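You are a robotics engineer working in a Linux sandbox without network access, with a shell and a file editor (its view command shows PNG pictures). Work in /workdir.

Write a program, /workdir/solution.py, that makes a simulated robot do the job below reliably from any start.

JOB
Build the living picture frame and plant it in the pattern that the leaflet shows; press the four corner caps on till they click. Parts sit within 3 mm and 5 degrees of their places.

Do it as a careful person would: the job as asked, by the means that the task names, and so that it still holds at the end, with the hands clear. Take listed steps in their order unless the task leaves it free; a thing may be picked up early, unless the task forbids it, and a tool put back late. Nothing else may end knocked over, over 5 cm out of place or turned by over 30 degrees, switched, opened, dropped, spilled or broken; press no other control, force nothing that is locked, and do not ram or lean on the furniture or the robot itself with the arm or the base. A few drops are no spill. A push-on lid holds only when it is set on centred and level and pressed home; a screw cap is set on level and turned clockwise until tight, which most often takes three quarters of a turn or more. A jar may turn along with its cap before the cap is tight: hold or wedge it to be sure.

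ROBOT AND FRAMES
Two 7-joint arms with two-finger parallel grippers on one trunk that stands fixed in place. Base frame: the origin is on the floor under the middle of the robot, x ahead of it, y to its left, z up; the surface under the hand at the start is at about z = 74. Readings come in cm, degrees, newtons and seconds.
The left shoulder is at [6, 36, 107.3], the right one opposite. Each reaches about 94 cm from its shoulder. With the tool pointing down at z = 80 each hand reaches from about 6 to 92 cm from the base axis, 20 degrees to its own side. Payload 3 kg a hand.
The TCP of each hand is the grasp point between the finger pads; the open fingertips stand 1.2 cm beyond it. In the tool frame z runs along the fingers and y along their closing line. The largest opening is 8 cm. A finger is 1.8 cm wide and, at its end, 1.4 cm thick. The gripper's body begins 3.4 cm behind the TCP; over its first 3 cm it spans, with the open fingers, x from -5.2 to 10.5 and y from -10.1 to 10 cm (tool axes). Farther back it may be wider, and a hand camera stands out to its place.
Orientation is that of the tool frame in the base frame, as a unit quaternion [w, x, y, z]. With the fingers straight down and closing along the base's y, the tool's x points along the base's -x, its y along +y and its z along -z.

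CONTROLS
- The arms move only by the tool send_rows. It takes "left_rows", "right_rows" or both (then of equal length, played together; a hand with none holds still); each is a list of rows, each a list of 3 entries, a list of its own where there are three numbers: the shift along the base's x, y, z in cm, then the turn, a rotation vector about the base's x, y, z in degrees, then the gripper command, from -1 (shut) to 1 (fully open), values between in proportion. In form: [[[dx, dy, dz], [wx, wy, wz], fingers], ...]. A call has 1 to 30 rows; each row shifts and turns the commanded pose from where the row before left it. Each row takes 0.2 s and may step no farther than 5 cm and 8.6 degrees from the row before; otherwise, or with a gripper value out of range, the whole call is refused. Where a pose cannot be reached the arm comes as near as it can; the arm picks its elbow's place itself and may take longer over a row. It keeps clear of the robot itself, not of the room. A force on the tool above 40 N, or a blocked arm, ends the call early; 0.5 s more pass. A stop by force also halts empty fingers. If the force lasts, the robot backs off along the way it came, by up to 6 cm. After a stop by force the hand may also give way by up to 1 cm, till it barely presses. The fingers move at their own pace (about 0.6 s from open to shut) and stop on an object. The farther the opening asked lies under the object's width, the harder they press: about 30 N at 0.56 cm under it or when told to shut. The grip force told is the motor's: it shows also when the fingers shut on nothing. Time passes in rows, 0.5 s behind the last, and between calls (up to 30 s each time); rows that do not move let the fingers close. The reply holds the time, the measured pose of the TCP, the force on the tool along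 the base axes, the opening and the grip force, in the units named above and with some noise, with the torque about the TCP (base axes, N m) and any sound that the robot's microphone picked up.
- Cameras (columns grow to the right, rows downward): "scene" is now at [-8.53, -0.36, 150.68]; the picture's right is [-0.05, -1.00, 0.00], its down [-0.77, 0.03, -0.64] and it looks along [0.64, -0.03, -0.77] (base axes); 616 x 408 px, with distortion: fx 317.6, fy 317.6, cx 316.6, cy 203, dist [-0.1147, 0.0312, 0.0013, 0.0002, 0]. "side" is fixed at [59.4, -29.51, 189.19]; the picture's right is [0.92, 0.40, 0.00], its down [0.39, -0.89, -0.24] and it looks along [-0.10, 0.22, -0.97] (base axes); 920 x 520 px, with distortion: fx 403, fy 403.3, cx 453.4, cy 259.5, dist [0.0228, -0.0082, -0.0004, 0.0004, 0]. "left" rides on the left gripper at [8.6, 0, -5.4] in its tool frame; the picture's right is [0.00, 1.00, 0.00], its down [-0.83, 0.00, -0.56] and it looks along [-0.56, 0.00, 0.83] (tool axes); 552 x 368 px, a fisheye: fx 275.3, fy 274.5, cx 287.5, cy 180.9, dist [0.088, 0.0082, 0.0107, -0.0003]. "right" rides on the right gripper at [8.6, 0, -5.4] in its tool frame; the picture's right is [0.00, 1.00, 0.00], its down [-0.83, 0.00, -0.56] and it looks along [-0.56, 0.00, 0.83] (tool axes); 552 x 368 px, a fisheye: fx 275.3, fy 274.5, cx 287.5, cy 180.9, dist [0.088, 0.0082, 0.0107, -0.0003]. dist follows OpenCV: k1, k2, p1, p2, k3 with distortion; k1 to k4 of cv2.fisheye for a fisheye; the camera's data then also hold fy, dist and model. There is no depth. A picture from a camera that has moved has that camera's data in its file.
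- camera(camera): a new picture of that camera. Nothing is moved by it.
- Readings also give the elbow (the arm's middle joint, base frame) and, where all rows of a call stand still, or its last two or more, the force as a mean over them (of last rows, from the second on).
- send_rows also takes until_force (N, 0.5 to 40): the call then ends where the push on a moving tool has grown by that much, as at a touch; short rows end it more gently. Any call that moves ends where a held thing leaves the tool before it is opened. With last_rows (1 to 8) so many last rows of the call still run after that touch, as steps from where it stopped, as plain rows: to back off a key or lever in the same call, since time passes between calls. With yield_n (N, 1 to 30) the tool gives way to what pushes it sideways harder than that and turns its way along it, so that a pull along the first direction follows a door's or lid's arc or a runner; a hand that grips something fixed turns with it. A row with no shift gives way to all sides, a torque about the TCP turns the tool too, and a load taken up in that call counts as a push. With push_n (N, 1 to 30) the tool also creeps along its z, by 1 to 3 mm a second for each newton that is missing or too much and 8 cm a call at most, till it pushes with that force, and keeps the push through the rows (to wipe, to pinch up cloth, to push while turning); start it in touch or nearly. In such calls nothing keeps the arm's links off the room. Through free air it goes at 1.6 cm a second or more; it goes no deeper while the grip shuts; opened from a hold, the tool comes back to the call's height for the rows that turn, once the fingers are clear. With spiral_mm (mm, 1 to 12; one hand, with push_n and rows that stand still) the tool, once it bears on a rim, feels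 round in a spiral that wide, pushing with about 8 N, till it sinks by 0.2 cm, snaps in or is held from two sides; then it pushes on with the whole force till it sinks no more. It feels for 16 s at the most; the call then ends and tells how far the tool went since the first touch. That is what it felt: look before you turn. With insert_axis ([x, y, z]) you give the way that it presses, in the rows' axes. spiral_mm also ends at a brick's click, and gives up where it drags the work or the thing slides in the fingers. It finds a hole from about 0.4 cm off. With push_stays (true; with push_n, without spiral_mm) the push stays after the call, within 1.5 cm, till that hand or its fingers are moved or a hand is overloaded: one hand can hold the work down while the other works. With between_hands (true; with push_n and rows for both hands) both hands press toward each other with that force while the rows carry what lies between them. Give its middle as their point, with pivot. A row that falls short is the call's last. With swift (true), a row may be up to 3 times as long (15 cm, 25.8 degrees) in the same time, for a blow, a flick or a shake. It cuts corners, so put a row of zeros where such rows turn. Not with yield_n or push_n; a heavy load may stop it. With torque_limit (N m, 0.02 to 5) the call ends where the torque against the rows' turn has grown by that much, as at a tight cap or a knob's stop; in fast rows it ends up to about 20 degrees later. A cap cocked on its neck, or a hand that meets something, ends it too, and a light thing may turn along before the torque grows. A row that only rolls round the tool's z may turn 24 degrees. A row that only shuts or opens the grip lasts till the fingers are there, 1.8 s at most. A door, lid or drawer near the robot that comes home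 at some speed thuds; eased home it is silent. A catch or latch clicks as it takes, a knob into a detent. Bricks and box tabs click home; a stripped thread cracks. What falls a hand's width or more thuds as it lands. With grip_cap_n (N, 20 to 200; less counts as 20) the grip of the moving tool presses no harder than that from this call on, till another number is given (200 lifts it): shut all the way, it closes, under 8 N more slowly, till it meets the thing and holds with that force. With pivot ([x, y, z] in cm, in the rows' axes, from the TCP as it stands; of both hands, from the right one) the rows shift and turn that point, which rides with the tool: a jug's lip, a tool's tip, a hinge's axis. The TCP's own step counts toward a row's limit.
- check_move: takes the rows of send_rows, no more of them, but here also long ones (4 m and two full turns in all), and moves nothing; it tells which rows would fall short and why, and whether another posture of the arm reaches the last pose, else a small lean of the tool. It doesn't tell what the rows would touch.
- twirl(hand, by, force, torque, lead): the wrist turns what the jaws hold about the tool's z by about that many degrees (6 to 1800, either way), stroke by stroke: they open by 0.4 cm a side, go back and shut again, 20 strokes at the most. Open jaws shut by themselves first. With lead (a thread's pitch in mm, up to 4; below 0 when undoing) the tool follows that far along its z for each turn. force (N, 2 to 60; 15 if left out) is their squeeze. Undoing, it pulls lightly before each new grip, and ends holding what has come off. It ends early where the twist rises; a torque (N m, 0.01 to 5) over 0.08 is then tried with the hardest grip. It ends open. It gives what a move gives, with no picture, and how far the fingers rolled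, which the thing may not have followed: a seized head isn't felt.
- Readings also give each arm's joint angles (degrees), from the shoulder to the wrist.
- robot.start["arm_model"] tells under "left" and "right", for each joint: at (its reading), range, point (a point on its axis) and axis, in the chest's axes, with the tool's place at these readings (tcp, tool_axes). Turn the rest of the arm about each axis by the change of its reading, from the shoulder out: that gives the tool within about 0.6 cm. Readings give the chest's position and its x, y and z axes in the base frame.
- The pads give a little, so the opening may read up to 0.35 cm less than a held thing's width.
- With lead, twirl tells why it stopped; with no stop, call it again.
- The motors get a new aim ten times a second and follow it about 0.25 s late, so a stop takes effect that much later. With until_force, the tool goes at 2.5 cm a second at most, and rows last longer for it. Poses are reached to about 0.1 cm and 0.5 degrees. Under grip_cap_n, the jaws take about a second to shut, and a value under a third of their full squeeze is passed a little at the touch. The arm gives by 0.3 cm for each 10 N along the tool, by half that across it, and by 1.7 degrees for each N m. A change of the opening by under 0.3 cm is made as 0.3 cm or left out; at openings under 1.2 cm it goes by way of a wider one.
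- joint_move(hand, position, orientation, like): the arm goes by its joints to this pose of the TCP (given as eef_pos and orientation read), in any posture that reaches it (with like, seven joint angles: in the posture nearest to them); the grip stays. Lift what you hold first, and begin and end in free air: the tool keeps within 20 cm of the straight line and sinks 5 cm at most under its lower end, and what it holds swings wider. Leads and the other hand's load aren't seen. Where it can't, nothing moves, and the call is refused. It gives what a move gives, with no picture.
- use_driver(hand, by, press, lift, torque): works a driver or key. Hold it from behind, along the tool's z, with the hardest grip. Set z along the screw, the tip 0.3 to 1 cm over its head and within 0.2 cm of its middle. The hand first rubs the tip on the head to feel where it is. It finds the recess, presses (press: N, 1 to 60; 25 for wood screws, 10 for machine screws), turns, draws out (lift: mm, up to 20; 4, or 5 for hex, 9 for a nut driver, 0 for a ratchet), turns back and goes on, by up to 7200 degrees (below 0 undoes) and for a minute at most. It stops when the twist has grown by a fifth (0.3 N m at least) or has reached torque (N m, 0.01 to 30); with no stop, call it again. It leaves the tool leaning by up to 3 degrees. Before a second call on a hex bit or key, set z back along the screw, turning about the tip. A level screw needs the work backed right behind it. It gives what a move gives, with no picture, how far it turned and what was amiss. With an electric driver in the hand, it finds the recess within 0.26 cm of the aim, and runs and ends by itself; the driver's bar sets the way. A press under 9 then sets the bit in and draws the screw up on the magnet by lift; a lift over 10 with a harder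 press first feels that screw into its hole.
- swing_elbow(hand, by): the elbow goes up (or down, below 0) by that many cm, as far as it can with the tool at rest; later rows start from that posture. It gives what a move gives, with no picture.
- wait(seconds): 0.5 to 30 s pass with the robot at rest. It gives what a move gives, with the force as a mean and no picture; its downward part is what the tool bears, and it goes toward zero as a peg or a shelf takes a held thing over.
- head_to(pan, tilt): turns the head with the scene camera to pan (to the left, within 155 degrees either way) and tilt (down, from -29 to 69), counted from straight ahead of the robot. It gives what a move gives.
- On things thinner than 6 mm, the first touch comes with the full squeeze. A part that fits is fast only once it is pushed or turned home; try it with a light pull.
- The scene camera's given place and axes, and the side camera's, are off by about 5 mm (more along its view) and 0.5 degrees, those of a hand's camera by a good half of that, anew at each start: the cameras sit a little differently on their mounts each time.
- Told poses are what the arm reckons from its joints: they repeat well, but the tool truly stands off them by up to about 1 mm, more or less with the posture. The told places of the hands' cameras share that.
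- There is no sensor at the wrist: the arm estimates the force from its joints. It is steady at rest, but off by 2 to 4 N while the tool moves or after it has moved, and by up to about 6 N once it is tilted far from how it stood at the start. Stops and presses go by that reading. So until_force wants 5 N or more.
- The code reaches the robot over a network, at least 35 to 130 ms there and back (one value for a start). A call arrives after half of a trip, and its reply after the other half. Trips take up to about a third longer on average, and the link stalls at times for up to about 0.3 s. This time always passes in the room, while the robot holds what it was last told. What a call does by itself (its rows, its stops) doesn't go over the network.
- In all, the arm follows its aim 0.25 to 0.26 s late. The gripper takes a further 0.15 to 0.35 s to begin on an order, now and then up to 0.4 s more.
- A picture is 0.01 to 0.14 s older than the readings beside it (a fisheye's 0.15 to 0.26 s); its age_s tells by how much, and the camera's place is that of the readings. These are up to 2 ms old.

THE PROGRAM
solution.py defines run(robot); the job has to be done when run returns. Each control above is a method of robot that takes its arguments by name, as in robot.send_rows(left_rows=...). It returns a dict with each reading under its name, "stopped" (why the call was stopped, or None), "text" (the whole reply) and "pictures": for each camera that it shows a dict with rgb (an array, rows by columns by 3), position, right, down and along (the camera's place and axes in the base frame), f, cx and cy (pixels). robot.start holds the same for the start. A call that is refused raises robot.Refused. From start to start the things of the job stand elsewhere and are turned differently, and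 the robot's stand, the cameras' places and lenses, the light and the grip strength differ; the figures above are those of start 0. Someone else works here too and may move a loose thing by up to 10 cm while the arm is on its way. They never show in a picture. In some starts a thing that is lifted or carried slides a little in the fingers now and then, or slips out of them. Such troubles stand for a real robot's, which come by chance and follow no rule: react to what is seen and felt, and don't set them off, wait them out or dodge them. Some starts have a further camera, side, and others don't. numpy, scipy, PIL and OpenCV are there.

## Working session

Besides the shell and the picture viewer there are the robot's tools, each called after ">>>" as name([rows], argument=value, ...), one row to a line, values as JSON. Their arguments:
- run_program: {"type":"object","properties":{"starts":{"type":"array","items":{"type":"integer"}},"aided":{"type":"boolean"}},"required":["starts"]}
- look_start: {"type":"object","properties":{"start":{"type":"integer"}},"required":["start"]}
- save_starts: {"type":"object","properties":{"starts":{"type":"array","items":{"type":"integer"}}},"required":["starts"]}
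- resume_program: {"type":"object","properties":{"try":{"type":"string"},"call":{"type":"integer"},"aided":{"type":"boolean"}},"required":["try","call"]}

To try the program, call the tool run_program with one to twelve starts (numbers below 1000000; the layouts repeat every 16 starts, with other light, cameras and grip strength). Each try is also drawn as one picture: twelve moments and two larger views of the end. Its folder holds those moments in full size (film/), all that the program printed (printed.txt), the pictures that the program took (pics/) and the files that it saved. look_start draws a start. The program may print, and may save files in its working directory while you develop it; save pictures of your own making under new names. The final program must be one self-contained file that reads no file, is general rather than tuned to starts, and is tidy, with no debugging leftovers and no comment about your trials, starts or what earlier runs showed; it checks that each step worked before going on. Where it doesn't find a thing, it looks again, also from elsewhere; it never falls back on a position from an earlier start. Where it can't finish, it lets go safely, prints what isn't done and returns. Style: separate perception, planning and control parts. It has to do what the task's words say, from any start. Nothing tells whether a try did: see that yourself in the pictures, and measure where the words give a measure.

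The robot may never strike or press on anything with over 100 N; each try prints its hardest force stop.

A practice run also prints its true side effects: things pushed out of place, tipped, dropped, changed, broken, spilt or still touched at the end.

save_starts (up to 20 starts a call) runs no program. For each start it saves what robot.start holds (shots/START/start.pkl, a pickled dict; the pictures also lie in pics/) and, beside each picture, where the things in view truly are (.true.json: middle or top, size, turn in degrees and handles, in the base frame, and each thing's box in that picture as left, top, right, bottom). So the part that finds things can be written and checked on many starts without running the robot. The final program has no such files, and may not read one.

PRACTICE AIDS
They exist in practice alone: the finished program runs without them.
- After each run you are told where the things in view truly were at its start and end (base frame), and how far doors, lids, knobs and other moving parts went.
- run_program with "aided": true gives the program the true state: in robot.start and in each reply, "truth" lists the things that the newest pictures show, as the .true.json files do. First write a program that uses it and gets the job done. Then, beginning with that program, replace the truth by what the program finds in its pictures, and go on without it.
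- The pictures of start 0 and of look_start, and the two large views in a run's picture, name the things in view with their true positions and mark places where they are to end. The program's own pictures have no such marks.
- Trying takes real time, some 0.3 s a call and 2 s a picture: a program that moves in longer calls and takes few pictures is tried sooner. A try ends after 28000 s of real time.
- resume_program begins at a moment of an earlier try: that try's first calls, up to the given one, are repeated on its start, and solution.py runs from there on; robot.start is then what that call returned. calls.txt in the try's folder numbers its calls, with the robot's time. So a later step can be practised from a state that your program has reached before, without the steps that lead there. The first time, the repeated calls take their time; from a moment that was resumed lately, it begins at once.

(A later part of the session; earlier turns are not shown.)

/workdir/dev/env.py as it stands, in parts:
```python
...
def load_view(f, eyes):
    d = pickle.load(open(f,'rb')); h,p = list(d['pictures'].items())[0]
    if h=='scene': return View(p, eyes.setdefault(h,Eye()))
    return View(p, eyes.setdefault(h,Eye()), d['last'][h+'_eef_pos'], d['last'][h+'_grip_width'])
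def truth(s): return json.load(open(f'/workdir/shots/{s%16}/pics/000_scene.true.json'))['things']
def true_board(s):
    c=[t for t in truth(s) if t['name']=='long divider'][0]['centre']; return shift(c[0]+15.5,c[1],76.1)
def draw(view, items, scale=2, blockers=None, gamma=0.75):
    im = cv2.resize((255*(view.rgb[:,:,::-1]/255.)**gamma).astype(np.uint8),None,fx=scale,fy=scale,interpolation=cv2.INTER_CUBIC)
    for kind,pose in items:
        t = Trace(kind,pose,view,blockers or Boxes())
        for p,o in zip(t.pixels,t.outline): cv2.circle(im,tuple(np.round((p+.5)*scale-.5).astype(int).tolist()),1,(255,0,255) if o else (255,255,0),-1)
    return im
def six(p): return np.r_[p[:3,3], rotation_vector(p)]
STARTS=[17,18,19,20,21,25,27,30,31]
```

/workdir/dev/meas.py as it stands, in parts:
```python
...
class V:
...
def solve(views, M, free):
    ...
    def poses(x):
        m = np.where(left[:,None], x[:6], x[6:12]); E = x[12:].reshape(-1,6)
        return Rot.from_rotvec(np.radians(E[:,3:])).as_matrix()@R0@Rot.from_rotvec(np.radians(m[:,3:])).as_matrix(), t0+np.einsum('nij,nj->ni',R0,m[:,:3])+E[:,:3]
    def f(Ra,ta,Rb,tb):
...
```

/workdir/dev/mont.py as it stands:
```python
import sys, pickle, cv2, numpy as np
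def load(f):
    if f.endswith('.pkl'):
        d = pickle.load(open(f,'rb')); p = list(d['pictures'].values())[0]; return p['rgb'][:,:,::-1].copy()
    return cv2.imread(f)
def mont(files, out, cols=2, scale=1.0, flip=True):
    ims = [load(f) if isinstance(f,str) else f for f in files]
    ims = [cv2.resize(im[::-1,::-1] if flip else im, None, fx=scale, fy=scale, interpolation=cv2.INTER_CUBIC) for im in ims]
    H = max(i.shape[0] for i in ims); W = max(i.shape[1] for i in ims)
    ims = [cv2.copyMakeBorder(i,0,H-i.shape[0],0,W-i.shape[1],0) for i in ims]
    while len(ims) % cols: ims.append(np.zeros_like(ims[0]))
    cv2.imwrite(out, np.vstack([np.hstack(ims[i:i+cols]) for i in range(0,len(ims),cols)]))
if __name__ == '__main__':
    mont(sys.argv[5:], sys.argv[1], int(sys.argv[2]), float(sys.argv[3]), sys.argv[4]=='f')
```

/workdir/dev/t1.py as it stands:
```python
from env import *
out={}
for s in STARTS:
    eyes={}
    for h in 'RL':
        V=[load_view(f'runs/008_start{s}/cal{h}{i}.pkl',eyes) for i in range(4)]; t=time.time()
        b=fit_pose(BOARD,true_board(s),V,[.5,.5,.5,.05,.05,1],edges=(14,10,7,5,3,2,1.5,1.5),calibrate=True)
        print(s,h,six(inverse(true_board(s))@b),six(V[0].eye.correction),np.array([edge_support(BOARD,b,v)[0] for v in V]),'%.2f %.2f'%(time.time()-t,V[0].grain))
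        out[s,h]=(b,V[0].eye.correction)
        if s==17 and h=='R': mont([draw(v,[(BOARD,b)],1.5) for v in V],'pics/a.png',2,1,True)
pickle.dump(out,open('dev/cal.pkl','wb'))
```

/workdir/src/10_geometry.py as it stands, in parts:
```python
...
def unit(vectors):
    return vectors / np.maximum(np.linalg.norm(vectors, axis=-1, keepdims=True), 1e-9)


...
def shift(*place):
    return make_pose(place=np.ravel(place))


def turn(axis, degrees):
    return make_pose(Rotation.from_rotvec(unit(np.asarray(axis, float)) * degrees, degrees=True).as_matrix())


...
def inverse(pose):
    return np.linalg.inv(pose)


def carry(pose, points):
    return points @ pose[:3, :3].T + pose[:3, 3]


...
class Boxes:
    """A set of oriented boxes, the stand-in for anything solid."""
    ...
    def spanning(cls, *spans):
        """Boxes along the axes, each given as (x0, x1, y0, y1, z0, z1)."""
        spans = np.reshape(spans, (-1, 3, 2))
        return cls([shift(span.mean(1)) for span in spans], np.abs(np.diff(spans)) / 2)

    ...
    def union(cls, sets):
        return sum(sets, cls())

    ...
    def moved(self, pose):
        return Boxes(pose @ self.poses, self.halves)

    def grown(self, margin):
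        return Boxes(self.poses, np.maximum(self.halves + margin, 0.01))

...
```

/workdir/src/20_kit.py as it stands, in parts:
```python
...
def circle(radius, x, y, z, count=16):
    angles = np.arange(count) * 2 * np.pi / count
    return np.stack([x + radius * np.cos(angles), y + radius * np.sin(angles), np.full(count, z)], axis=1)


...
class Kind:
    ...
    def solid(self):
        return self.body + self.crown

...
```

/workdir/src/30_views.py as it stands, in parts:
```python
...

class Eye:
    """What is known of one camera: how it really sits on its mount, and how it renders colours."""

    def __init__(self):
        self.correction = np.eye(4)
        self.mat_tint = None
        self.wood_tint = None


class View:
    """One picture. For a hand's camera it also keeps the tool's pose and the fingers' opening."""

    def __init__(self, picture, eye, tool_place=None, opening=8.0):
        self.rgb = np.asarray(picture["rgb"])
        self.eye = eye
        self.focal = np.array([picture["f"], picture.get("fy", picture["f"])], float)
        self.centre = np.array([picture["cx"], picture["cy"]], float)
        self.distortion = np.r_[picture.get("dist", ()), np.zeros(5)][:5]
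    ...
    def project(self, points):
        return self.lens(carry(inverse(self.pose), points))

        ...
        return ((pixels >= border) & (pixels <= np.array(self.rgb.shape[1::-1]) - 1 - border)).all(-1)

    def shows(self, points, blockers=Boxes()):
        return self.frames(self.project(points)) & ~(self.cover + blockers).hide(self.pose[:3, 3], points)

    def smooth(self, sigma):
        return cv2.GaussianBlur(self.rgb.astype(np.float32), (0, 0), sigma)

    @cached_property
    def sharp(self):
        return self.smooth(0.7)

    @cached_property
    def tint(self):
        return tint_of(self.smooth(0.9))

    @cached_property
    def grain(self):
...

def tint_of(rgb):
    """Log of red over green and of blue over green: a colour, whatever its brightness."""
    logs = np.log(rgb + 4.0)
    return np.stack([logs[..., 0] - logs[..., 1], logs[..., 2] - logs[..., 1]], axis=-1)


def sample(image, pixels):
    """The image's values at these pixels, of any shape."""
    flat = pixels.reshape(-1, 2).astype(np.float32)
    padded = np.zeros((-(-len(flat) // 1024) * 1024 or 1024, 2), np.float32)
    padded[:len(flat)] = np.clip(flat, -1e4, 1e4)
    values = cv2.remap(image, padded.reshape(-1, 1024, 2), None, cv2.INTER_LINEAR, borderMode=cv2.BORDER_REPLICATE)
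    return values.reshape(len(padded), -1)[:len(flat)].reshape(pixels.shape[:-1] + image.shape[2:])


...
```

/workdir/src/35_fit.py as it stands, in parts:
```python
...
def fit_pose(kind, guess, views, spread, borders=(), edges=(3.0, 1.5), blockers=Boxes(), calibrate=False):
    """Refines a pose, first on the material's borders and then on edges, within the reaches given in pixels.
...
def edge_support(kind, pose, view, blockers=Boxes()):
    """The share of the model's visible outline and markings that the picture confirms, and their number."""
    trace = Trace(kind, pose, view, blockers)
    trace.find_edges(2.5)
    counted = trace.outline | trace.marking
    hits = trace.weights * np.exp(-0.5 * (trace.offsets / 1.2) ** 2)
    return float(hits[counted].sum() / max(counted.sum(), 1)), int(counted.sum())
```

View /workdir/pics/a.png

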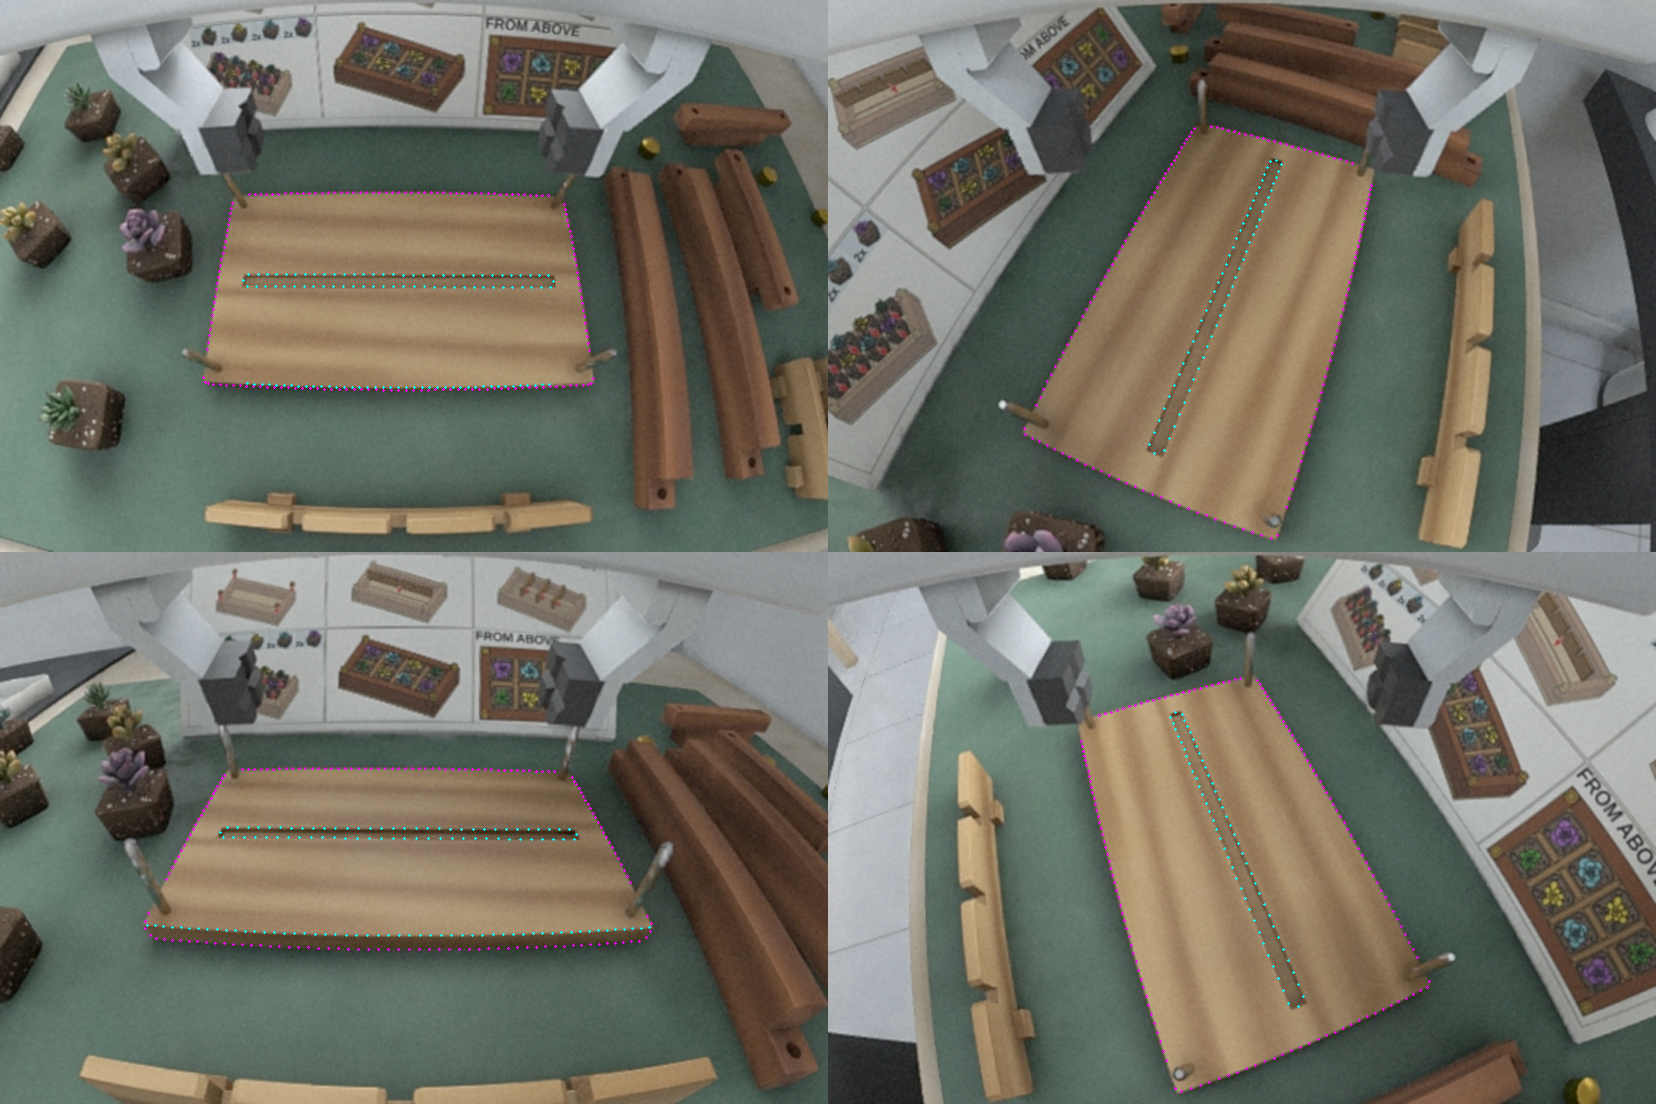

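View /workdir/start0/pics/000_scene.png

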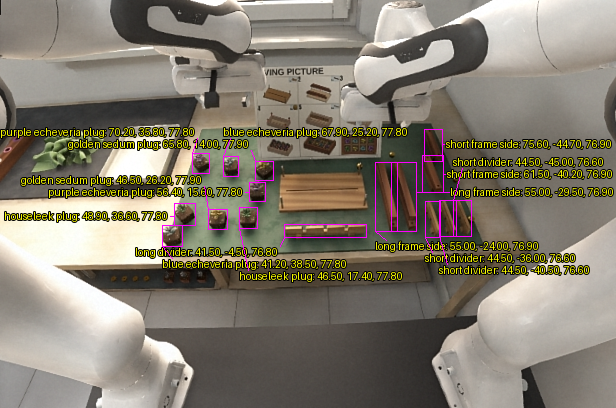

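```bash
cd /workdir && python3 dev/t1.py; cat dev/ex5.py; cat dev/ex4.py
```

```text
17 R [-0.03  0.   -0.   -0.    0.02 -0.12] [ 0.14 -0.05 -0.77 -0.19  0.07 -0.08] [0.84 0.97 0.96 0.98] 0.08 1.78
17 L [-0.03 -0.07  1.53 -0.    0.02 -0.05] [-0.22  0.66 -0.78 -0.32 -0.1   0.06] [0.72 0.81 0.52 0.82] 0.07 1.43
18 R [ 0.09 -0.01  1.49  0.    0.02 -0.05] [ 0.06  0.65 -1.29 -0.32  0.02 -0.02] [0.79 0.81 0.57 0.84] 0.07 1.58
18 L [ 0.   -0.04  1.46 -0.01  0.02 -0.27] [-0.    0.4  -2.14 -0.08  0.18  0.15] [0.77 0.84 0.49 0.85] 0.07 1.93
19 R [ 0.07  0.04  1.51 -0.01  0.01  0.16] [-0.04  0.69 -1.71 -0.44  0.07  0.13] [0.78 0.86 0.53 0.85] 0.08 1.45
19 L [-0.01  0.03  0.08 -0.    0.01 -0.02] [-0.05 -0.18 -0.67 -0.33 -0.03  0.02] [0.88 0.98 0.96 0.99] 0.07 1.14
20 R [ 0.04  0.02  0.12  0.    0.01 -0.18] [ 0.2  -0.13 -0.73 -0.05  0.05 -0.11] [0.86 0.98 0.97 0.98] 0.07 1.49
20 L [ 0.03  0.03  0.12 -0.01  0.02 -0.05] [ 0.03 -0.07 -0.51 -0.06  0.08 -0.02] [0.84 0.98 0.98 0.98] 0.07 1.40
21 R [ 0.05  0.05  1.38  0.    0.01 -0.17] [ 0.13  0.69 -1.43 -0.32 -0.05  0.05] [0.82 0.82 0.5  0.82] 0.08 1.14
21 L [ 0.05  0.09  1.54  0.01  0.01 -0.33] [-0.01  0.69 -1.8  -0.45 -0.08  0.05] [0.73 0.81 0.53 0.8 ] 0.08 0.98
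25 R [-0.04 -0.06  1.39 -0.01  0.02 -0.36] [ 0.34  0.6  -1.09 -0.15  0.13  0.13] [0.82 0.79 0.51 0.81] 0.07 1.95
25 L [-0.03  0.03  1.33 -0.    0.02  0.01] [ 0.15  0.66 -1.56 -0.28  0.05  0.22] [0.78 0.85 0.51 0.85] 0.08 1.03
27 R [ 0.13  0.06  1.3   0.    0.01 -0.29] [ 0.19  0.67 -1.9  -0.18  0.12  0.07] [0.8  0.86 0.55 0.87] 0.08 1.25
27 L [ 0.07  0.02  1.46 -0.    0.02  0.18] [-0.07  0.61 -0.68 -0.18  0.19  0.13] [0.8  0.85 0.55 0.84] 0.07 1.24
30 R [ 0.06  0.02  1.61 -0.    0.02 -0.  ] [ 0.13  0.46 -1.39 -0.08 -0.07  0.09] [0.72 0.86 0.54 0.85] 0.08 1.65
30 L [ 0.06  0.    1.5  -0.    0.02  0.01] [ 0.21  0.5  -1.96 -0.14  0.1   0.07] [0.74 0.84 0.55 0.85] 0.07 1.17
31 R [ 0.1  -0.01  1.42 -0.    0.01 -0.34] [-0.06  0.66 -1.38 -0.23  0.04  0.06] [0.74 0.82 0.52 0.81] 0.07 1.11
31 L [ 0.07  0.06  1.54  0.01  0.02 -0.17] [ 0.28  0.54 -1.44 -0.42 -0.05  0.  ] [0.7  0.82 0.55 0.82] 0.07 1.79
def run(robot):
    x = X(robot); T = robot.start['truth']
    ld = [t for t in T if t['name']=='long divider'][0]['centre']; B = np.array([ld[0]+15.5, ld[1], 76.1])
    ey = []
    def look(h, t, d, yaw, pitch, name):
        R = down(yaw, pitch); x.move(h, B + t - R @ CAM_R[:, 2]*d - R @ CAM_P, R)
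        x.last = robot.wait(seconds=0.8); x.snap(h, name); ey.append(x.last['right_elbow'][1]-B[1])
    x.move('left', B+[-8, 36, 26], down())
    for i, (yaw, pitch, d) in enumerate([(0,12,28),(-70,5,25),(0,-15,24),(70,5,25)]):
        look('right', [0,0,0], d, yaw, pitch, 'calR%d' % i)
    look('right', [17,-14,4], 22, 0, -10, 'leaflet')
    for i, (t, yaw, pitch) in enumerate([([8,-26,0],10,10),([-6,-30,0],0,20),([0,-40,0],15,0),([16,-38,0],0,0)]):
        look('right', t, 32, yaw, pitch, 'surR%d' % i)
    x.move('right', B+[-8, -36, 26], down())
    for i, (yaw, pitch, d) in enumerate([(0,12,28),(70,5,25),(0,-15,24),(-70,5,25)]):
        look('left', [0,0,0], d, yaw, pitch, 'calL%d' % i)
    for i, (t, yaw, pitch) in enumerate([([-6,28,0],0,20),([0,42,0],-15,0),([18,36,0],0,0)]):
        look('left', t, 32, yaw, pitch, 'surL%d' % i)
    print('elbow', np.round(ey[:10]))
def run(robot):
    x = X(robot); np.set_printoptions(precision=2, suppress=True, linewidth=200)
    B = np.array([57, -4.5, 76.1])
    def brief(tag, h):
        r = x.last; extra = [l for l in r['text'].split('\n') if not l.startswith(('left_','right_','chest','head','time')) and 'joints allow' not in l]
        print(tag, r[h+'_eef_pos'], 'F', r[h+'_ft_force'], 'w', r[h+'_grip_width'], r[h+'_grip_force'], r['stopped'], extra)
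    def fine(h, p, R):
        x.move(h, p, R); x.move(h, p, R)
    def pick(h, p, R, w, **kw):
        x.move(h, [p[0], p[1], 88], R, grip=w/4-1); fine(h, np.add(p,[0,0,2.5]), R); x.move(h, p, R, step=1); x.width(h, 0, **kw); x.snap(h); x.move(h, [p[0], p[1], 88], R, step=2); brief('picked', h)
    def put(h, p, R, drop, w, f=8):
        x.move(h, [p[0], p[1], 88], R); fine(h, np.add(p,[0,0,drop]), R); x.snap(h)
        n = int(np.ceil((drop+0.3)/0.3))
        x.rows(h, [[[0,0,-(drop+.3)/n],[0,0,0],x.grip[h]]]*n, until_force=f); brief('put %.2f' % p[2], h)
        if w:
            x.width(h, w); x.move(h, [p[0], p[1], 88], R, step=2)
    x.move('left', [50, 35, 100], down())
    h = 'right'
    pick(h, [55,-24,77.9], down(), 4); put(h, B+[6.4,0,3], down(90), 5.6, 3.4)
    pick(h, [55,-29.5,77.9], down(), 4); put(h, B+[-6.4,0,3], down(90), 5.6, 3.4)
    pick(h, [61.5,-40.2,77.9], down(), 4); put(h, B+[0,12.2,3], down(), 3.6, 3.4)
    pick(h, [75.6,-44.7,77.9], down(-2), 4); put(h, B+[0,-12.2,3], down(), 3.6, 3.4)
    pick(h, [60.4,-48.5,76.3], down(), 3.4); put(h, B+[-6.4,-12.2,5.4], down(), 1.6, 0, 8); x.snap(h)
    for k in range(8):
        x.rows(h, [[[0,0,-.1],[0,0,0],x.grip[h]]]); brief(' press', h)
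    x.snap(h); x.width(h, 3); x.move(h, B+[-6.4,-12.2,12]); x.snap(h)
    pick(h, [41.5,-4.5,77.6], down(90), 3); put(h, B+[0,0,2.3], down(90), 4.6, 2)
    for y, k in [(-36, 5.8), (-40.5, 0), (-45, -5.8)]:
        pick(h, [44.5-1.8,y,77.4], down(), 2.2); put(h, B+[-1.8,k,2.5], down(), 4.6, 1.8)
    x.look(h, B, 26, 0, 15)
    x.move(h, [50,-35,100], down()); h = 'left'
    for p, yaw, cell, cy in [([46.5,17.4], 0, [2.9,-8.7], -90), ([46.5,26.2], 0, [2.9,-2.9], -90), ([56.4,15.6], 3, [-2.9,-8.7], -90), ([65.8,14.0], -44, [-2.9,-2.9], 0)]:
        pick(h, p+[78.1], down(yaw), 6, grip_cap_n=20); put(h, B+(cell+[4.6]), down(cy), 3.2, 5.0, 6)
    x.look(h, B+[0,-5,3], 20, 0, 20)
    x.look(h, B+[0,-5,3], 20, -90, 0)
```

```bash
cd /workdir && python3 - <<'E'
import json
T=json.load(open('shots/3/pics/000_scene.true.json'))
print(T.keys())
for t in T['things']: print({k:v for k,v in t.items() if k!='box'})
E
cat > dev/t1.py <<'E'
from env import *
out={}
for s in STARTS:
    eyes={}
    for h in 'RL':
        V=[load_view(f'runs/008_start{s}/cal{h}{i}.pkl',eyes) for i in range(4)]; t=time.time()
        b=fit_pose(BOARD,true_board(s),V,[.5,.5,.01,.05,.05,1],edges=(14,10,7,5,3),calibrate=True)
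        b=fit_pose(BOARD,b,V,[.5,.5,.5,.05,.05,1],edges=(3,2,1.5,1.5),calibrate=True)
        print(s,h,six(inverse(true_board(s))@b),six(V[0].eye.correction),np.array([edge_support(BOARD,b,v)[0] for v in V]),'%.2f %.2f'%(time.time()-t,V[0].grain))
        out[s,h]=(b,V[0].eye.correction)
pickle.dump(out,open('dev/cal.pkl','wb'))
E
python3 dev/t1.py
```

```text
dict_keys(['time_s', 'things'])
{'name': 'long frame side', 'centre': [53.7, -17.2, 76.9], 'size': [26.4, 2.0, 4.0], 'yaw': 6.0, 'tilt': 0, 'foot_top_z': [74.9, 78.9]}
{'name': 'short frame side', 'centre': [64.4, -32.0, 76.9], 'size': [14.8, 2.0, 4.0], 'yaw': 171.0, 'tilt': 0, 'foot_top_z': [74.9, 78.9]}
{'name': 'long frame side', 'centre': [55.0, -24.5, 76.9], 'size': [26.4, 2.0, 4.0], 'yaw': 0.0, 'tilt': 0, 'foot_top_z': [74.9, 78.9]}
{'name': 'short frame side', 'centre': [76.5, -47.4, 75.0], 'size': [14.8, 2.0, 4.0], 'yaw': -178.0, 'tilt': 90, 'foot_top_z': [74.0, 76.0]}
{'name': 'long divider', 'centre': [41.5, 0.5, 76.8], 'size': [22.3, 0.8, 3.8], 'yaw': -90.0, 'tilt': 0, 'foot_top_z': [74.9, 78.7]}
{'name': 'short divider', 'centre': [44.5, -31.0, 76.6], 'size': [10.6, 0.8, 3.4], 'yaw': 0.0, 'tilt': 0, 'foot_top_z': [74.9, 78.3]}
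{'name': 'short divider', 'centre': [44.5, -35.5, 76.6], 'size': [10.6, 0.8, 3.4], 'yaw': 0.0, 'tilt': 0, 'foot_top_z': [74.9, 78.3]}
{'name': 'short divider', 'centre': [44.5, -40.0, 76.6], 'size': [10.6, 0.8, 3.4], 'yaw': 0.0, 'tilt': 0, 'foot_top_z': [74.9, 78.3]}
{'name': 'purple echeveria plug', 'centre': [68.6, 43.0, 77.8], 'size': [4.6, 4.6, 5.8], 'yaw': 173.0, 'tilt': 0, 'foot_top_z': [74.9, 80.7]}
{'name': 'blue echeveria plug', 'centre': [48.9, 42.6, 77.8], 'size': [4.6, 4.6, 5.8], 'yaw': -99.0, 'tilt': 0, 'foot_top_z': [74.9, 80.7]}
{'name': 'golden sedum plug', 'centre': [62.1, 30.7, 77.9], 'size': [4.6, 4.6, 6.0], 'yaw': 57.0, 'tilt': 0, 'foot_top_z': [74.9, 80.9]}
{'name': 'houseleek plug', 'centre': [39.5, 41.8, 77.8], 'size': [4.6, 4.6, 5.7], 'yaw': 44.0, 'tilt': 0, 'foot_top_z': [74.9, 80.6]}
{'name': 'houseleek plug', 'centre': [72.8, 30.7, 77.8], 'size': [4.6, 4.6, 5.7], 'yaw': 152.0, 'tilt': 0, 'foot_top_z': [74.9, 80.6]}
{'name': 'golden sedum plug', 'centre': [46.5, 31.2, 77.9], 'size': [4.6, 4.6, 6.0], 'yaw': -90.0, 'tilt': 0, 'foot_top_z': [74.9, 80.9]}
{'name': 'blue echeveria plug', 'centre': [65.9, 19.2, 77.8], 'size': [4.6, 4.6, 5.8], 'yaw': -156.0, 'tilt': 0, 'foot_top_z': [74.9, 80.7]}
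{'name': 'purple echeveria plug', 'centre': [58.7, 47.8, 77.4], 'size': [4.6, 4.6, 5.8], 'yaw': -109.0, 'tilt': 15, 'foot_top_z': [73.9, 80.9]}
17 R [-0.03  0.   -0.   -0.    0.05 -0.12] [ 0.14 -0.05 -0.77 -0.17  0.06 -0.08] [0.84 0.98 0.96 0.98] 0.09 1.78
17 L [-0.07 -0.08 -0.   -0.01  0.05 -0.12] [-0.21  0.02  0.56 -0.23 -0.12  0.12] [0.88 0.98 0.94 0.98] 0.08 1.43
18 R [ 0.05 -0.01 -0.05  0.01  0.02  0.  ] [ 0.06  0.02  0.08 -0.19  0.01 -0.08] [0.93 0.98 0.93 0.98] 0.08 1.58
18 L [-0.03 -0.03 -0.04 -0.01  0.03 -0.06] [-0.04 -0.15 -0.84  0.13  0.22 -0.03] [0.9  0.98 0.92 0.97] 0.09 1.93
19 R [ 0.03  0.05 -0.02 -0.02  0.03  0.2 ] [-0.04  0.04 -0.38 -0.37  0.08  0.09] [0.89 0.98 0.97 0.98] 0.08 1.45
19 L [-0.01  0.03  0.07 -0.01  0.03 -0.02] [-0.05 -0.18 -0.66 -0.33 -0.03  0.02] [0.89 0.98 0.96 0.99] 0.09 1.14
20 R [ 0.04  0.02  0.12  0.01  0.03 -0.19] [ 0.2  -0.13 -0.73 -0.05  0.05 -0.1 ] [0.86 0.98 0.97 0.98] 0.09 1.49
20 L [ 0.03  0.03  0.12 -0.01  0.04 -0.05] [ 0.03 -0.06 -0.51 -0.05  0.08 -0.02] [0.84 0.98 0.98 0.98] 0.08 1.40
21 R [ 0.02  0.05 -0.02  0.02  0.03 -0.01] [ 0.14  0.17 -0.21 -0.15 -0.07 -0.14] [0.94 0.98 0.96 0.98] 0.08 1.14
21 L [ 0.02  0.09  0.03  0.02  0.03 -0.19] [-0.02  0.09 -0.49 -0.31 -0.08 -0.09] [0.88 0.98 0.95 0.97] 0.09 0.98
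25 R [-0.07 -0.04 -0.07 -0.01  0.05 -0.2 ] [ 0.33  0.04  0.19 -0.    0.15 -0.02] [0.94 0.95 0.94 0.97] 0.08 1.95
25 L [-0.06  0.04 -0.12 -0.    0.05  0.25] [ 0.11  0.08 -0.3  -0.19  0.1  -0.01] [0.91 0.97 0.94 0.97] 0.08 1.03
27 R [ 0.09  0.08 -0.23  0.01  0.02 -0.16] [ 0.18  0.07 -0.55 -0.01  0.14 -0.05] [0.93 0.98 0.98 0.98] 0.08 1.25
27 L [ 0.03  0.02 -0.06 -0.02  0.03  0.1 ] [-0.06  0.03  0.65  0.    0.18  0.2 ] [0.92 0.98 0.93 0.98] 0.09 1.24
30 R [0.01 0.03 0.07 0.   0.03 0.16] [ 0.13 -0.16 -0.04  0.04 -0.07 -0.08] [0.83 0.98 0.98 0.98] 0.09 1.65
30 L [ 0.01  0.   -0.   -0.01  0.03  0.07] [ 0.22 -0.08 -0.65  0.03  0.07 -0.02] [0.87 0.98 0.94 0.98] 0.09 1.17
31 R [ 0.07  0.01 -0.11  0.    0.02 -0.17] [-0.09  0.06 -0.04 -0.08  0.08 -0.1 ] [0.87 0.98 0.93 0.98] 0.08 1.11
31 L [0.03 0.06 0.01 0.02 0.04 0.02] [ 0.27 -0.08 -0.1  -0.29 -0.03 -0.18] [0.84 0.98 0.92 0.98] 0.09 1.79
```

```bash
cd /workdir && cat >> dev/env.py <<'E'
def kind_of(name):
    return LONG_SIDE if name=='long frame side' else SHORT_SIDE if name=='short frame side' else LONG_DIVIDER if name=='long divider' else SHORT_DIVIDER if name=='short divider' else PLUG if 'plug' in name else None
def true_parts(s):
    out=[]
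    for t in truth(s):
        k=kind_of(t['name'])
        if k is None: continue
        p=shift(t['centre'])@turn(Z,t['yaw'])
        if k is PLUG: p=p@shift(0,0,1.5-t['size'][2]/2)
        out.append((k,p,t['name'],t['tilt']))
    return out
def calibrated(s):
    cal=pickle.load(open('/workdir/dev/cal.pkl','rb')); eyes={'left':Eye(),'right':Eye()}
    eyes['left'].correction=cal[s,'L'][1]; eyes['right'].correction=cal[s,'R'][1]
    return eyes, cal[s,'R'][0]
E
cat > dev/t2.py <<'E'
from env import *
rng=np.random.default_rng(0); data={}
def inner(boxes,n=300):
    i=rng.integers(len(boxes.poses),size=n); return np.einsum('nij,nj->ni',boxes.poses[i,:3,:3],rng.uniform(-1,1,(n,3))*boxes.halves[i])+boxes.poses[i,:3,3]
for s in STARTS:
    eyes,B=calibrated(s); P=true_parts(s)
    for h in 'RL':
        names=[f'cal{h}{i}' for i in range(4)]+[f'sur{h}{i}' for i in range(4 if h=='R' else 3)]
        for n in names:
            v=load_view(f'runs/008_start{s}/{n}.pkl',eyes); rgb=v.smooth(0.9)
            def add(label,pts,block):
                pts=pts[v.shows(pts,block)]
                if len(pts): data.setdefault((s,h,n,label),[]).append(sample(rgb,v.project(pts)))
            allb=Boxes.union([k.solid.grown(.4 if not t else 2).moved(p) for k,p,_,t in P])
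            for i,(k,p,name,t) in enumerate(P):
                if t: continue
                oth=Boxes.union([k2.solid.grown(.4 if not t2 else 2).moved(p2) for j,(k2,p2,_,t2) in enumerate(P) if j!=i])
                add(k.material,carry(p,inner(k.body.grown(-.3))),oth+k.crown.grown(.3).moved(p))
                if k is PLUG: add(name.split()[0],carry(p,inner(Boxes.spanning((-.9,.9,-.9,.9,3,3.8)),100)),oth)
            bb=BOARD.solid.grown(.4).moved(B)
            add('board',carry(B,inner(Boxes.spanning((-5,5,-10,10,-.01,0)))),allb)
            add('ring',carry(B,inner(Boxes.spanning((-12,12,-16,16,-1.21,-1.2)),800)),allb+bb)
            add('mat',carry(B,inner(Boxes.spanning((-20,14,-44,44,-1.21,-1.2)),1500)),allb+bb)
            add('table',carry(B,inner(Boxes.spanning((-20,25,-58,-47,-2.11,-2.1),(-20,0,47,58,-2.11,-2.1)),300)),allb+bb)
            L=B@shift(15.3,0,-1.2)@turn(Y,30)
            add('leaflet',carry(L,inner(Boxes.spanning((-.01,.01,-20,20,1,28)),300)),allb+bb)
data={k:np.concatenate(v) for k,v in data.items()}
pickle.dump(data,open('dev/colours.pkl','wb'))
for s in STARTS:
  for h in 'RL':
    g=lambda lab,pre='': np.concatenate([v for k,v in data.items() if k[0]==s and k[1]==h and k[3]==lab and k[2].startswith(pre)] or [np.ones((1,3))])
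    print(s,h,*[f'{lab} {np.median(tint_of(g(lab)),0)} {np.median(g(lab)[:,1]):.0f}' for lab in ('ring','mat','board','red','soil','table')])
E
python3 dev/t2.py; python3 -c "import matplotlib; print(matplotlib.__version__)"; python3 -c "import sklearn" ; python3 -c "import torch"; python3 -c "import numba"
```

```text
17 R ring [-0.24 -0.13] 66 mat [-0.25 -0.13] 60 board [ 0.23 -0.35] 97 red [ 0.4  -0.33] 42 soil [ 0.18 -0.23] 30 table [ 0.04 -0.1 ] 99
17 L ring [-0.23 -0.14] 77 mat [-0.23 -0.13] 91 board [ 0.24 -0.35] 108 red [ 0.41 -0.33] 50 soil [ 0.19 -0.2 ] 48 table [ 0.04 -0.08] 229
18 R ring [-0.14 -0.18] 115 mat [-0.14 -0.18] 112 board [ 0.28 -0.38] 157 red [ 0.47 -0.38] 78 soil [ 0.26 -0.31] 36 table [ 0.12 -0.16] 181
18 L ring [-0.15 -0.19] 95 mat [-0.15 -0.19] 101 board [ 0.3  -0.41] 129 red [ 0.5  -0.41] 58 soil [ 0.28 -0.27] 44 table [ 0.11 -0.13] 208
19 R ring [-0.12 -0.2 ] 90 mat [-0.13 -0.19] 85 board [ 0.33 -0.41] 119 red [ 0.5  -0.38] 57 soil [ 0.28 -0.3 ] 33 table [ 0.15 -0.19] 142
19 L ring [-0.14 -0.23] 68 mat [-0.14 -0.2 ] 84 board [ 0.34 -0.45] 93 red [ 0.53 -0.45] 44 soil [ 0.28 -0.31] 36 table [ 0.11 -0.15] 205
20 R ring [-0.19 -0.13] 87 mat [-0.19 -0.13] 83 board [ 0.27 -0.35] 116 red [ 0.43 -0.33] 63 soil [ 0.22 -0.24] 30 table [ 0.07 -0.11] 132
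20 L ring [-0.19 -0.15] 87 mat [-0.19 -0.15] 95 board [ 0.29 -0.38] 117 red [ 0.46 -0.37] 54 soil [ 0.22 -0.21] 45 table [ 0.07 -0.11] 224
21 R ring [-0.2  -0.13] 100 mat [-0.2  -0.13] 95 board [ 0.24 -0.35] 132 red [ 0.41 -0.32] 76 soil [ 0.22 -0.27] 29 table [ 0.07 -0.11] 160
21 L ring [-0.18 -0.17] 91 mat [-0.18 -0.17] 98 board [ 0.29 -0.4 ] 121 red [ 0.48 -0.39] 56 soil [ 0.25 -0.23] 46 table [ 0.04 -0.11] 243
25 R ring [-0.18 -0.2 ] 89 mat [-0.17 -0.2 ] 86 board [ 0.29 -0.44] 116 red [ 0.46 -0.41] 54 soil [ 0.25 -0.31] 33 table [ 0.1  -0.19] 136
25 L ring [-0.17 -0.24] 84 mat [-0.18 -0.23] 88 board [ 0.3  -0.47] 110 red [ 0.5  -0.51] 44 soil [ 0.25 -0.3 ] 47 table [ 0.09 -0.18] 213
27 R ring [-0.15 -0.16] 127 mat [-0.14 -0.16] 121 board [ 0.28 -0.35] 174 red [ 0.45 -0.32] 98 soil [ 0.26 -0.28] 42 table [ 0.13 -0.12] 169
27 L ring [-0.21 -0.13] 112 mat [-0.21 -0.12] 119 board [ 0.24 -0.34] 152 red [ 0.45 -0.35] 60 soil [ 0.21 -0.2 ] 46 table [ 0.04 -0.08] 213
30 R ring [-0.22 -0.13] 113 mat [-0.22 -0.13] 105 board [ 0.22 -0.34] 152 red [ 0.41 -0.32] 63 soil [ 0.18 -0.23] 37 table [ 0.07 -0.13] 138
30 L ring [-0.21 -0.12] 99 mat [-0.21 -0.12] 106 board [ 0.24 -0.34] 137 red [ 0.45 -0.36] 54 soil [ 0.21 -0.2 ] 46 table [ 0.06 -0.08] 217
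31 R ring [-0.21 -0.15] 105 mat [-0.21 -0.15] 98 board [ 0.22 -0.35] 141 red [ 0.42 -0.34] 59 soil [ 0.2  -0.27] 32 table [ 0.06 -0.12] 153
31 L ring [-0.23 -0.15] 119 mat [-0.23 -0.14] 126 board [ 0.22 -0.36] 165 red [ 0.41 -0.36] 79 soil [ 0.17 -0.21] 57 table [ 0.01 -0.08] 238Traceback (most recent call last):
  File "<string>", line 1, in <module>
    import matplotlib; print(matplotlib.__version__)
    ^^^^^^^^^^^^^^^^^
ModuleNotFoundError: No module named 'matplotlib'
Traceback (most recent call last):
  File "<string>", line 1, in <module>
    import sklearn
ModuleNotFoundError: No module named 'sklearn'
Traceback (most recent call last):
  File "<string>", line 1, in <module>
    import torch
ModuleNotFoundError: No module named 'torch'
Traceback (most recent call last):
  File "<string>", line 1, in <module>
    import numba
ModuleNotFoundError: No module named 'numba'
```

```bash
cd /workdir && cat > dev/t3.py <<'E'
from env import *
data=pickle.load(open('dev/colours.pkl','rb'))
def ft(rgb):
    l=np.log(rgb+1.0); return np.c_[l[:,0]-l[:,1],l[:,2]-l[:,1],l[:,1]]
cols=dict(mat=(0,160,0),board=(0,200,255),pale=(0,140,200),red=(0,0,255),soil=(60,60,60),table=(200,200,0),leaflet=(255,180,180),purple=(255,0,200),blue=(255,100,0),golden=(0,230,230),houseleek=(100,255,100))
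im=np.full((800,1600,3),255,np.uint8); allp=[]; st={}
for s in STARTS:
  for h in 'RL':
    g=lambda lab,pre='': np.concatenate([v for k,v in data.items() if k[0]==s and k[1]==h and k[3]==lab and k[2].startswith(pre)] or [np.ones((0,3))])
    m=np.median(ft(g('ring','cal')),0); w=np.median(ft(g('board','cal')),0)
    print(s,h,w-m)
    for lab in cols:
        f=ft(g(lab))-m
        st.setdefault(lab,[]).append(f)
        f=f[np.random.permutation(len(f))[:500]]
        allp+=[(x,cols[lab]) for x in f]
for i in np.random.permutation(len(allp)):
    x,c=allp[i]
    cv2.circle(im,(int(200+x[0]*600),int(300-x[1]*600)),1,c,-1); cv2.circle(im,(int(1000+x[0]*600),int(330-x[2]*220)),1,c,-1)
for lab in cols:
    f=np.concatenate(st[lab]); print(lab,np.percentile(f,[5,50,95],axis=0).T.round(2).tolist())
cv2.imwrite('pics/a.png',im)
E
python3 dev/t3.py
```

```text
17 R [ 0.49 -0.22  0.38]
17 L [ 0.48 -0.21  0.37]
18 R [ 0.44 -0.2   0.31]
18 L [ 0.45 -0.2   0.3 ]
19 R [ 0.47 -0.22  0.29]
19 L [ 0.48 -0.22  0.29]
20 R [ 0.48 -0.22  0.3 ]
20 L [ 0.48 -0.22  0.28]
21 R [ 0.46 -0.22  0.26]
21 L [ 0.46 -0.22  0.27]
25 R [ 0.48 -0.24  0.26]
25 L [ 0.48 -0.23  0.3 ]
27 R [ 0.43 -0.19  0.33]
27 L [ 0.44 -0.19  0.31]
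30 R [ 0.44 -0.2   0.3 ]
30 L [ 0.44 -0.2   0.32]
31 R [ 0.46 -0.21  0.32]
31 L [ 0.45 -0.2   0.35]
mat [[-0.04, -0.0, 0.05], [-0.03, 0.0, 0.04], [-0.47, 0.01, 0.38]]
board [[0.41, 0.46, 0.52], [-0.28, -0.22, -0.13], [-0.01, 0.3, 0.53]]
pale [[0.4, 0.47, 0.54], [-0.35, -0.25, -0.18], [-0.58, 0.17, 0.58]]
red [[0.58, 0.66, 0.75], [-0.33, -0.22, -0.09], [-1.32, -0.46, 0.07]]
soil [[0.36, 0.43, 0.5], [-0.26, -0.1, -0.0], [-1.66, -0.82, -0.12]]
table [[0.22, 0.28, 0.3], [-0.0, 0.04, 0.09], [0.16, 0.5, 1.04]]
leaflet [[0.2, 0.25, 0.62], [-0.21, 0.08, 0.14], [-0.73, 0.3, 0.87]]
purple [[0.34, 0.43, 0.51], [0.25, 0.32, 0.38], [-0.95, -0.34, 0.21]]
blue [[0.03, 0.16, 0.26], [0.09, 0.14, 0.17], [-0.46, 0.03, 0.44]]
golden [[0.29, 0.36, 0.42], [-0.64, -0.42, -0.2], [-0.46, 0.07, 0.5]]
houseleek [[-0.09, -0.01, 0.11], [-0.3, -0.19, -0.03], [-0.65, -0.18, 0.29]]
```

View /workdir/pics/a.png

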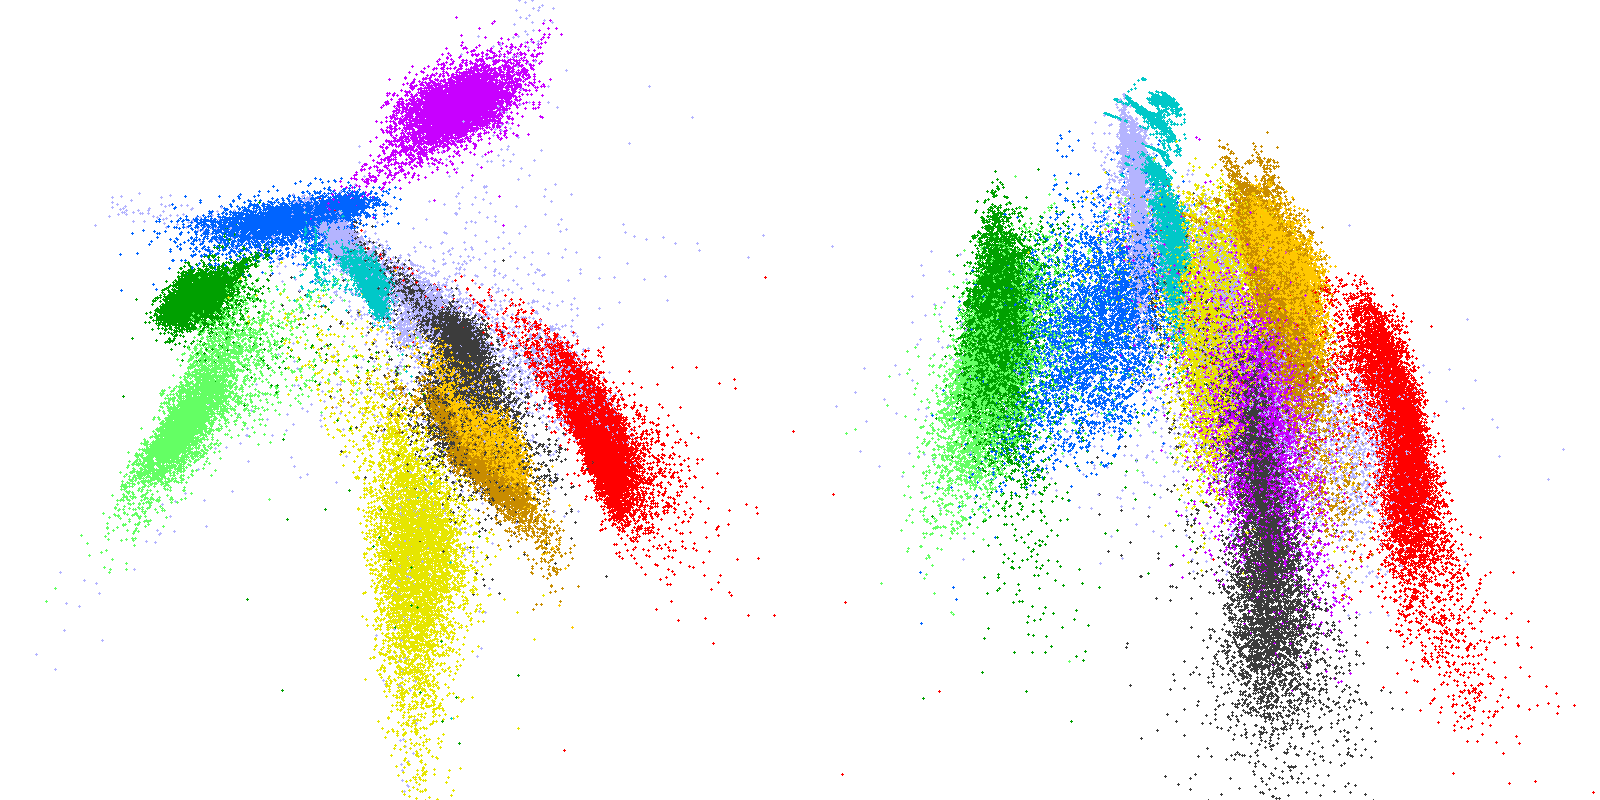

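```bash
cd /workdir && python3 - <<'E'
s=open('src/30_views.py').read()
a=s.index('class Eye:'); b=s.index('class View:')
s=s[:a]+'''# A colour is the log of red over green, of blue over green, and of green, each less that of the mat.
# Per material: its mean, and its spread towards grey, round grey and in brightness.
GREY = np.array([0.23, 0.10])
MATERIALS = {
    "mat": ((0.0, 0.0, 0.0), (0.045, 0.035, 0.5)),
    "table": ((0.27, 0.05, 0.5), (0.045, 0.03, 0.55)),
    "grey": ((0.22, 0.10, -0.3), (0.04, 0.04, 1.0)),
    "red": ((0.66, -0.22, -0.5), (0.09, 0.045, 0.55)),
    "pale": ((0.465, -0.235, 0.15), (0.06, 0.032, 0.4)),
    "soil": ((0.43, -0.11, -0.9), (0.085, 0.035, 0.45)),
    "brass": ((0.40, -0.80, -0.6), (0.25, 0.09, 0.8)),
    "gold": ((0.36, -0.42, 0.05), (0.12, 0.04, 0.35)),
    "green": ((-0.01, -0.19, -0.2), (0.09, 0.04, 0.35)),
    "blue": ((0.14, 0.14, 0.0), (0.06, 0.025, 0.35)),
    "purple": ((0.43, 0.32, -0.35), (0.06, 0.04, 0.4)),
}
PLANTS = ("gold", "green", "blue", "purple")


def colour_of(rgb):
    logs = np.log(rgb + 1.0)
    return np.stack([logs[..., 0] - logs[..., 1], logs[..., 2] - logs[..., 1], logs[..., 1]], axis=-1)


def likelihood(colours, material):
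    mean, spread = MATERIALS[material]
    a, b = unit(mean[:2] - GREY)
    axes = np.array([(a, -b, 0), (b, a, 0), (0, 0, 1)]) / spread
    squares = np.square((colours - np.float32(mean)) @ axes.astype(np.float32)).sum(-1)
    return (1 + squares / 8) ** -5.5 / np.float32(np.prod(spread))


class Eye:
    """What is known of one camera: how it really sits on its mount, and how it renders the mat's colour."""

    def __init__(self):
        self.correction = np.eye(4)
        self.mat_colour = np.zeros(3)


'''+s[b:]
a=s.index('    @cached_property\n    def tint'); b=s.index('    @cached_property\n    def grain')
s=s[:a]+'''    def colours(self):
        return colour_of(self.smooth(0.9)) - self.eye.mat_colour.astype(np.float32)

    @cached_property
    def shares(self):
        colours = self.colours()
        odds = np.array([likelihood(colours, material) for material in MATERIALS])
        return dict(zip(MATERIALS, np.uint8(255 * odds / odds.sum(0))))

    def material(self, *names):
        """For each pixel, the chance that it shows one of these materials."""
        return sum(self.shares[name].astype(np.float32) for name in names) / 255

'''+s[b:]
a=s.index('def tint_of'); b=s.index('def sample')
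s=s[:a]+s[b:]
open('src/30_views.py','w').write(s)
E
cat >> dev/env.py <<'E'
def set_mat(eyes,s):
    data=pickle.load(open('/workdir/dev/colours.pkl','rb'))
    for h,n in (('L','left'),('R','right')):
        eyes[n].mat_colour=np.median(colour_of(np.concatenate([v for k,v in data.items() if k[0]==s and k[1]==h and k[3]=='ring' and k[2].startswith('cal')])),0)
PAL=dict(mat=(0,90,0),table=(230,230,230),grey=(130,130,130),red=(0,0,255),pale=(0,170,255),soil=(0,0,0),brass=(255,255,0),gold=(0,255,255),green=(100,255,100),blue=(255,80,0),purple=(255,0,200))
def classmap(v): return np.uint8(np.clip(sum(v.material(m)[...,None]*PAL[m] for m in MATERIALS),0,255))
E
cat > dev/t4.py <<'E'
from env import *
ims=[]
for s,n in [(30,'surR0'),(30,'surL1'),(19,'surR3')]:
    eyes,B=calibrated(s); set_mat(eyes,s); v=load_view(f'runs/008_start{s}/{n}.pkl',eyes); t=time.time(); v.shares; print(time.time()-t)
    ims+=[draw(v,[],1),classmap(v)]
mont(ims,'pics/a.png',2,1.4,True)
E
python3 dev/t4.py
```

```text
0.0774240493774414
0.051453351974487305
0.05203723907470703
```

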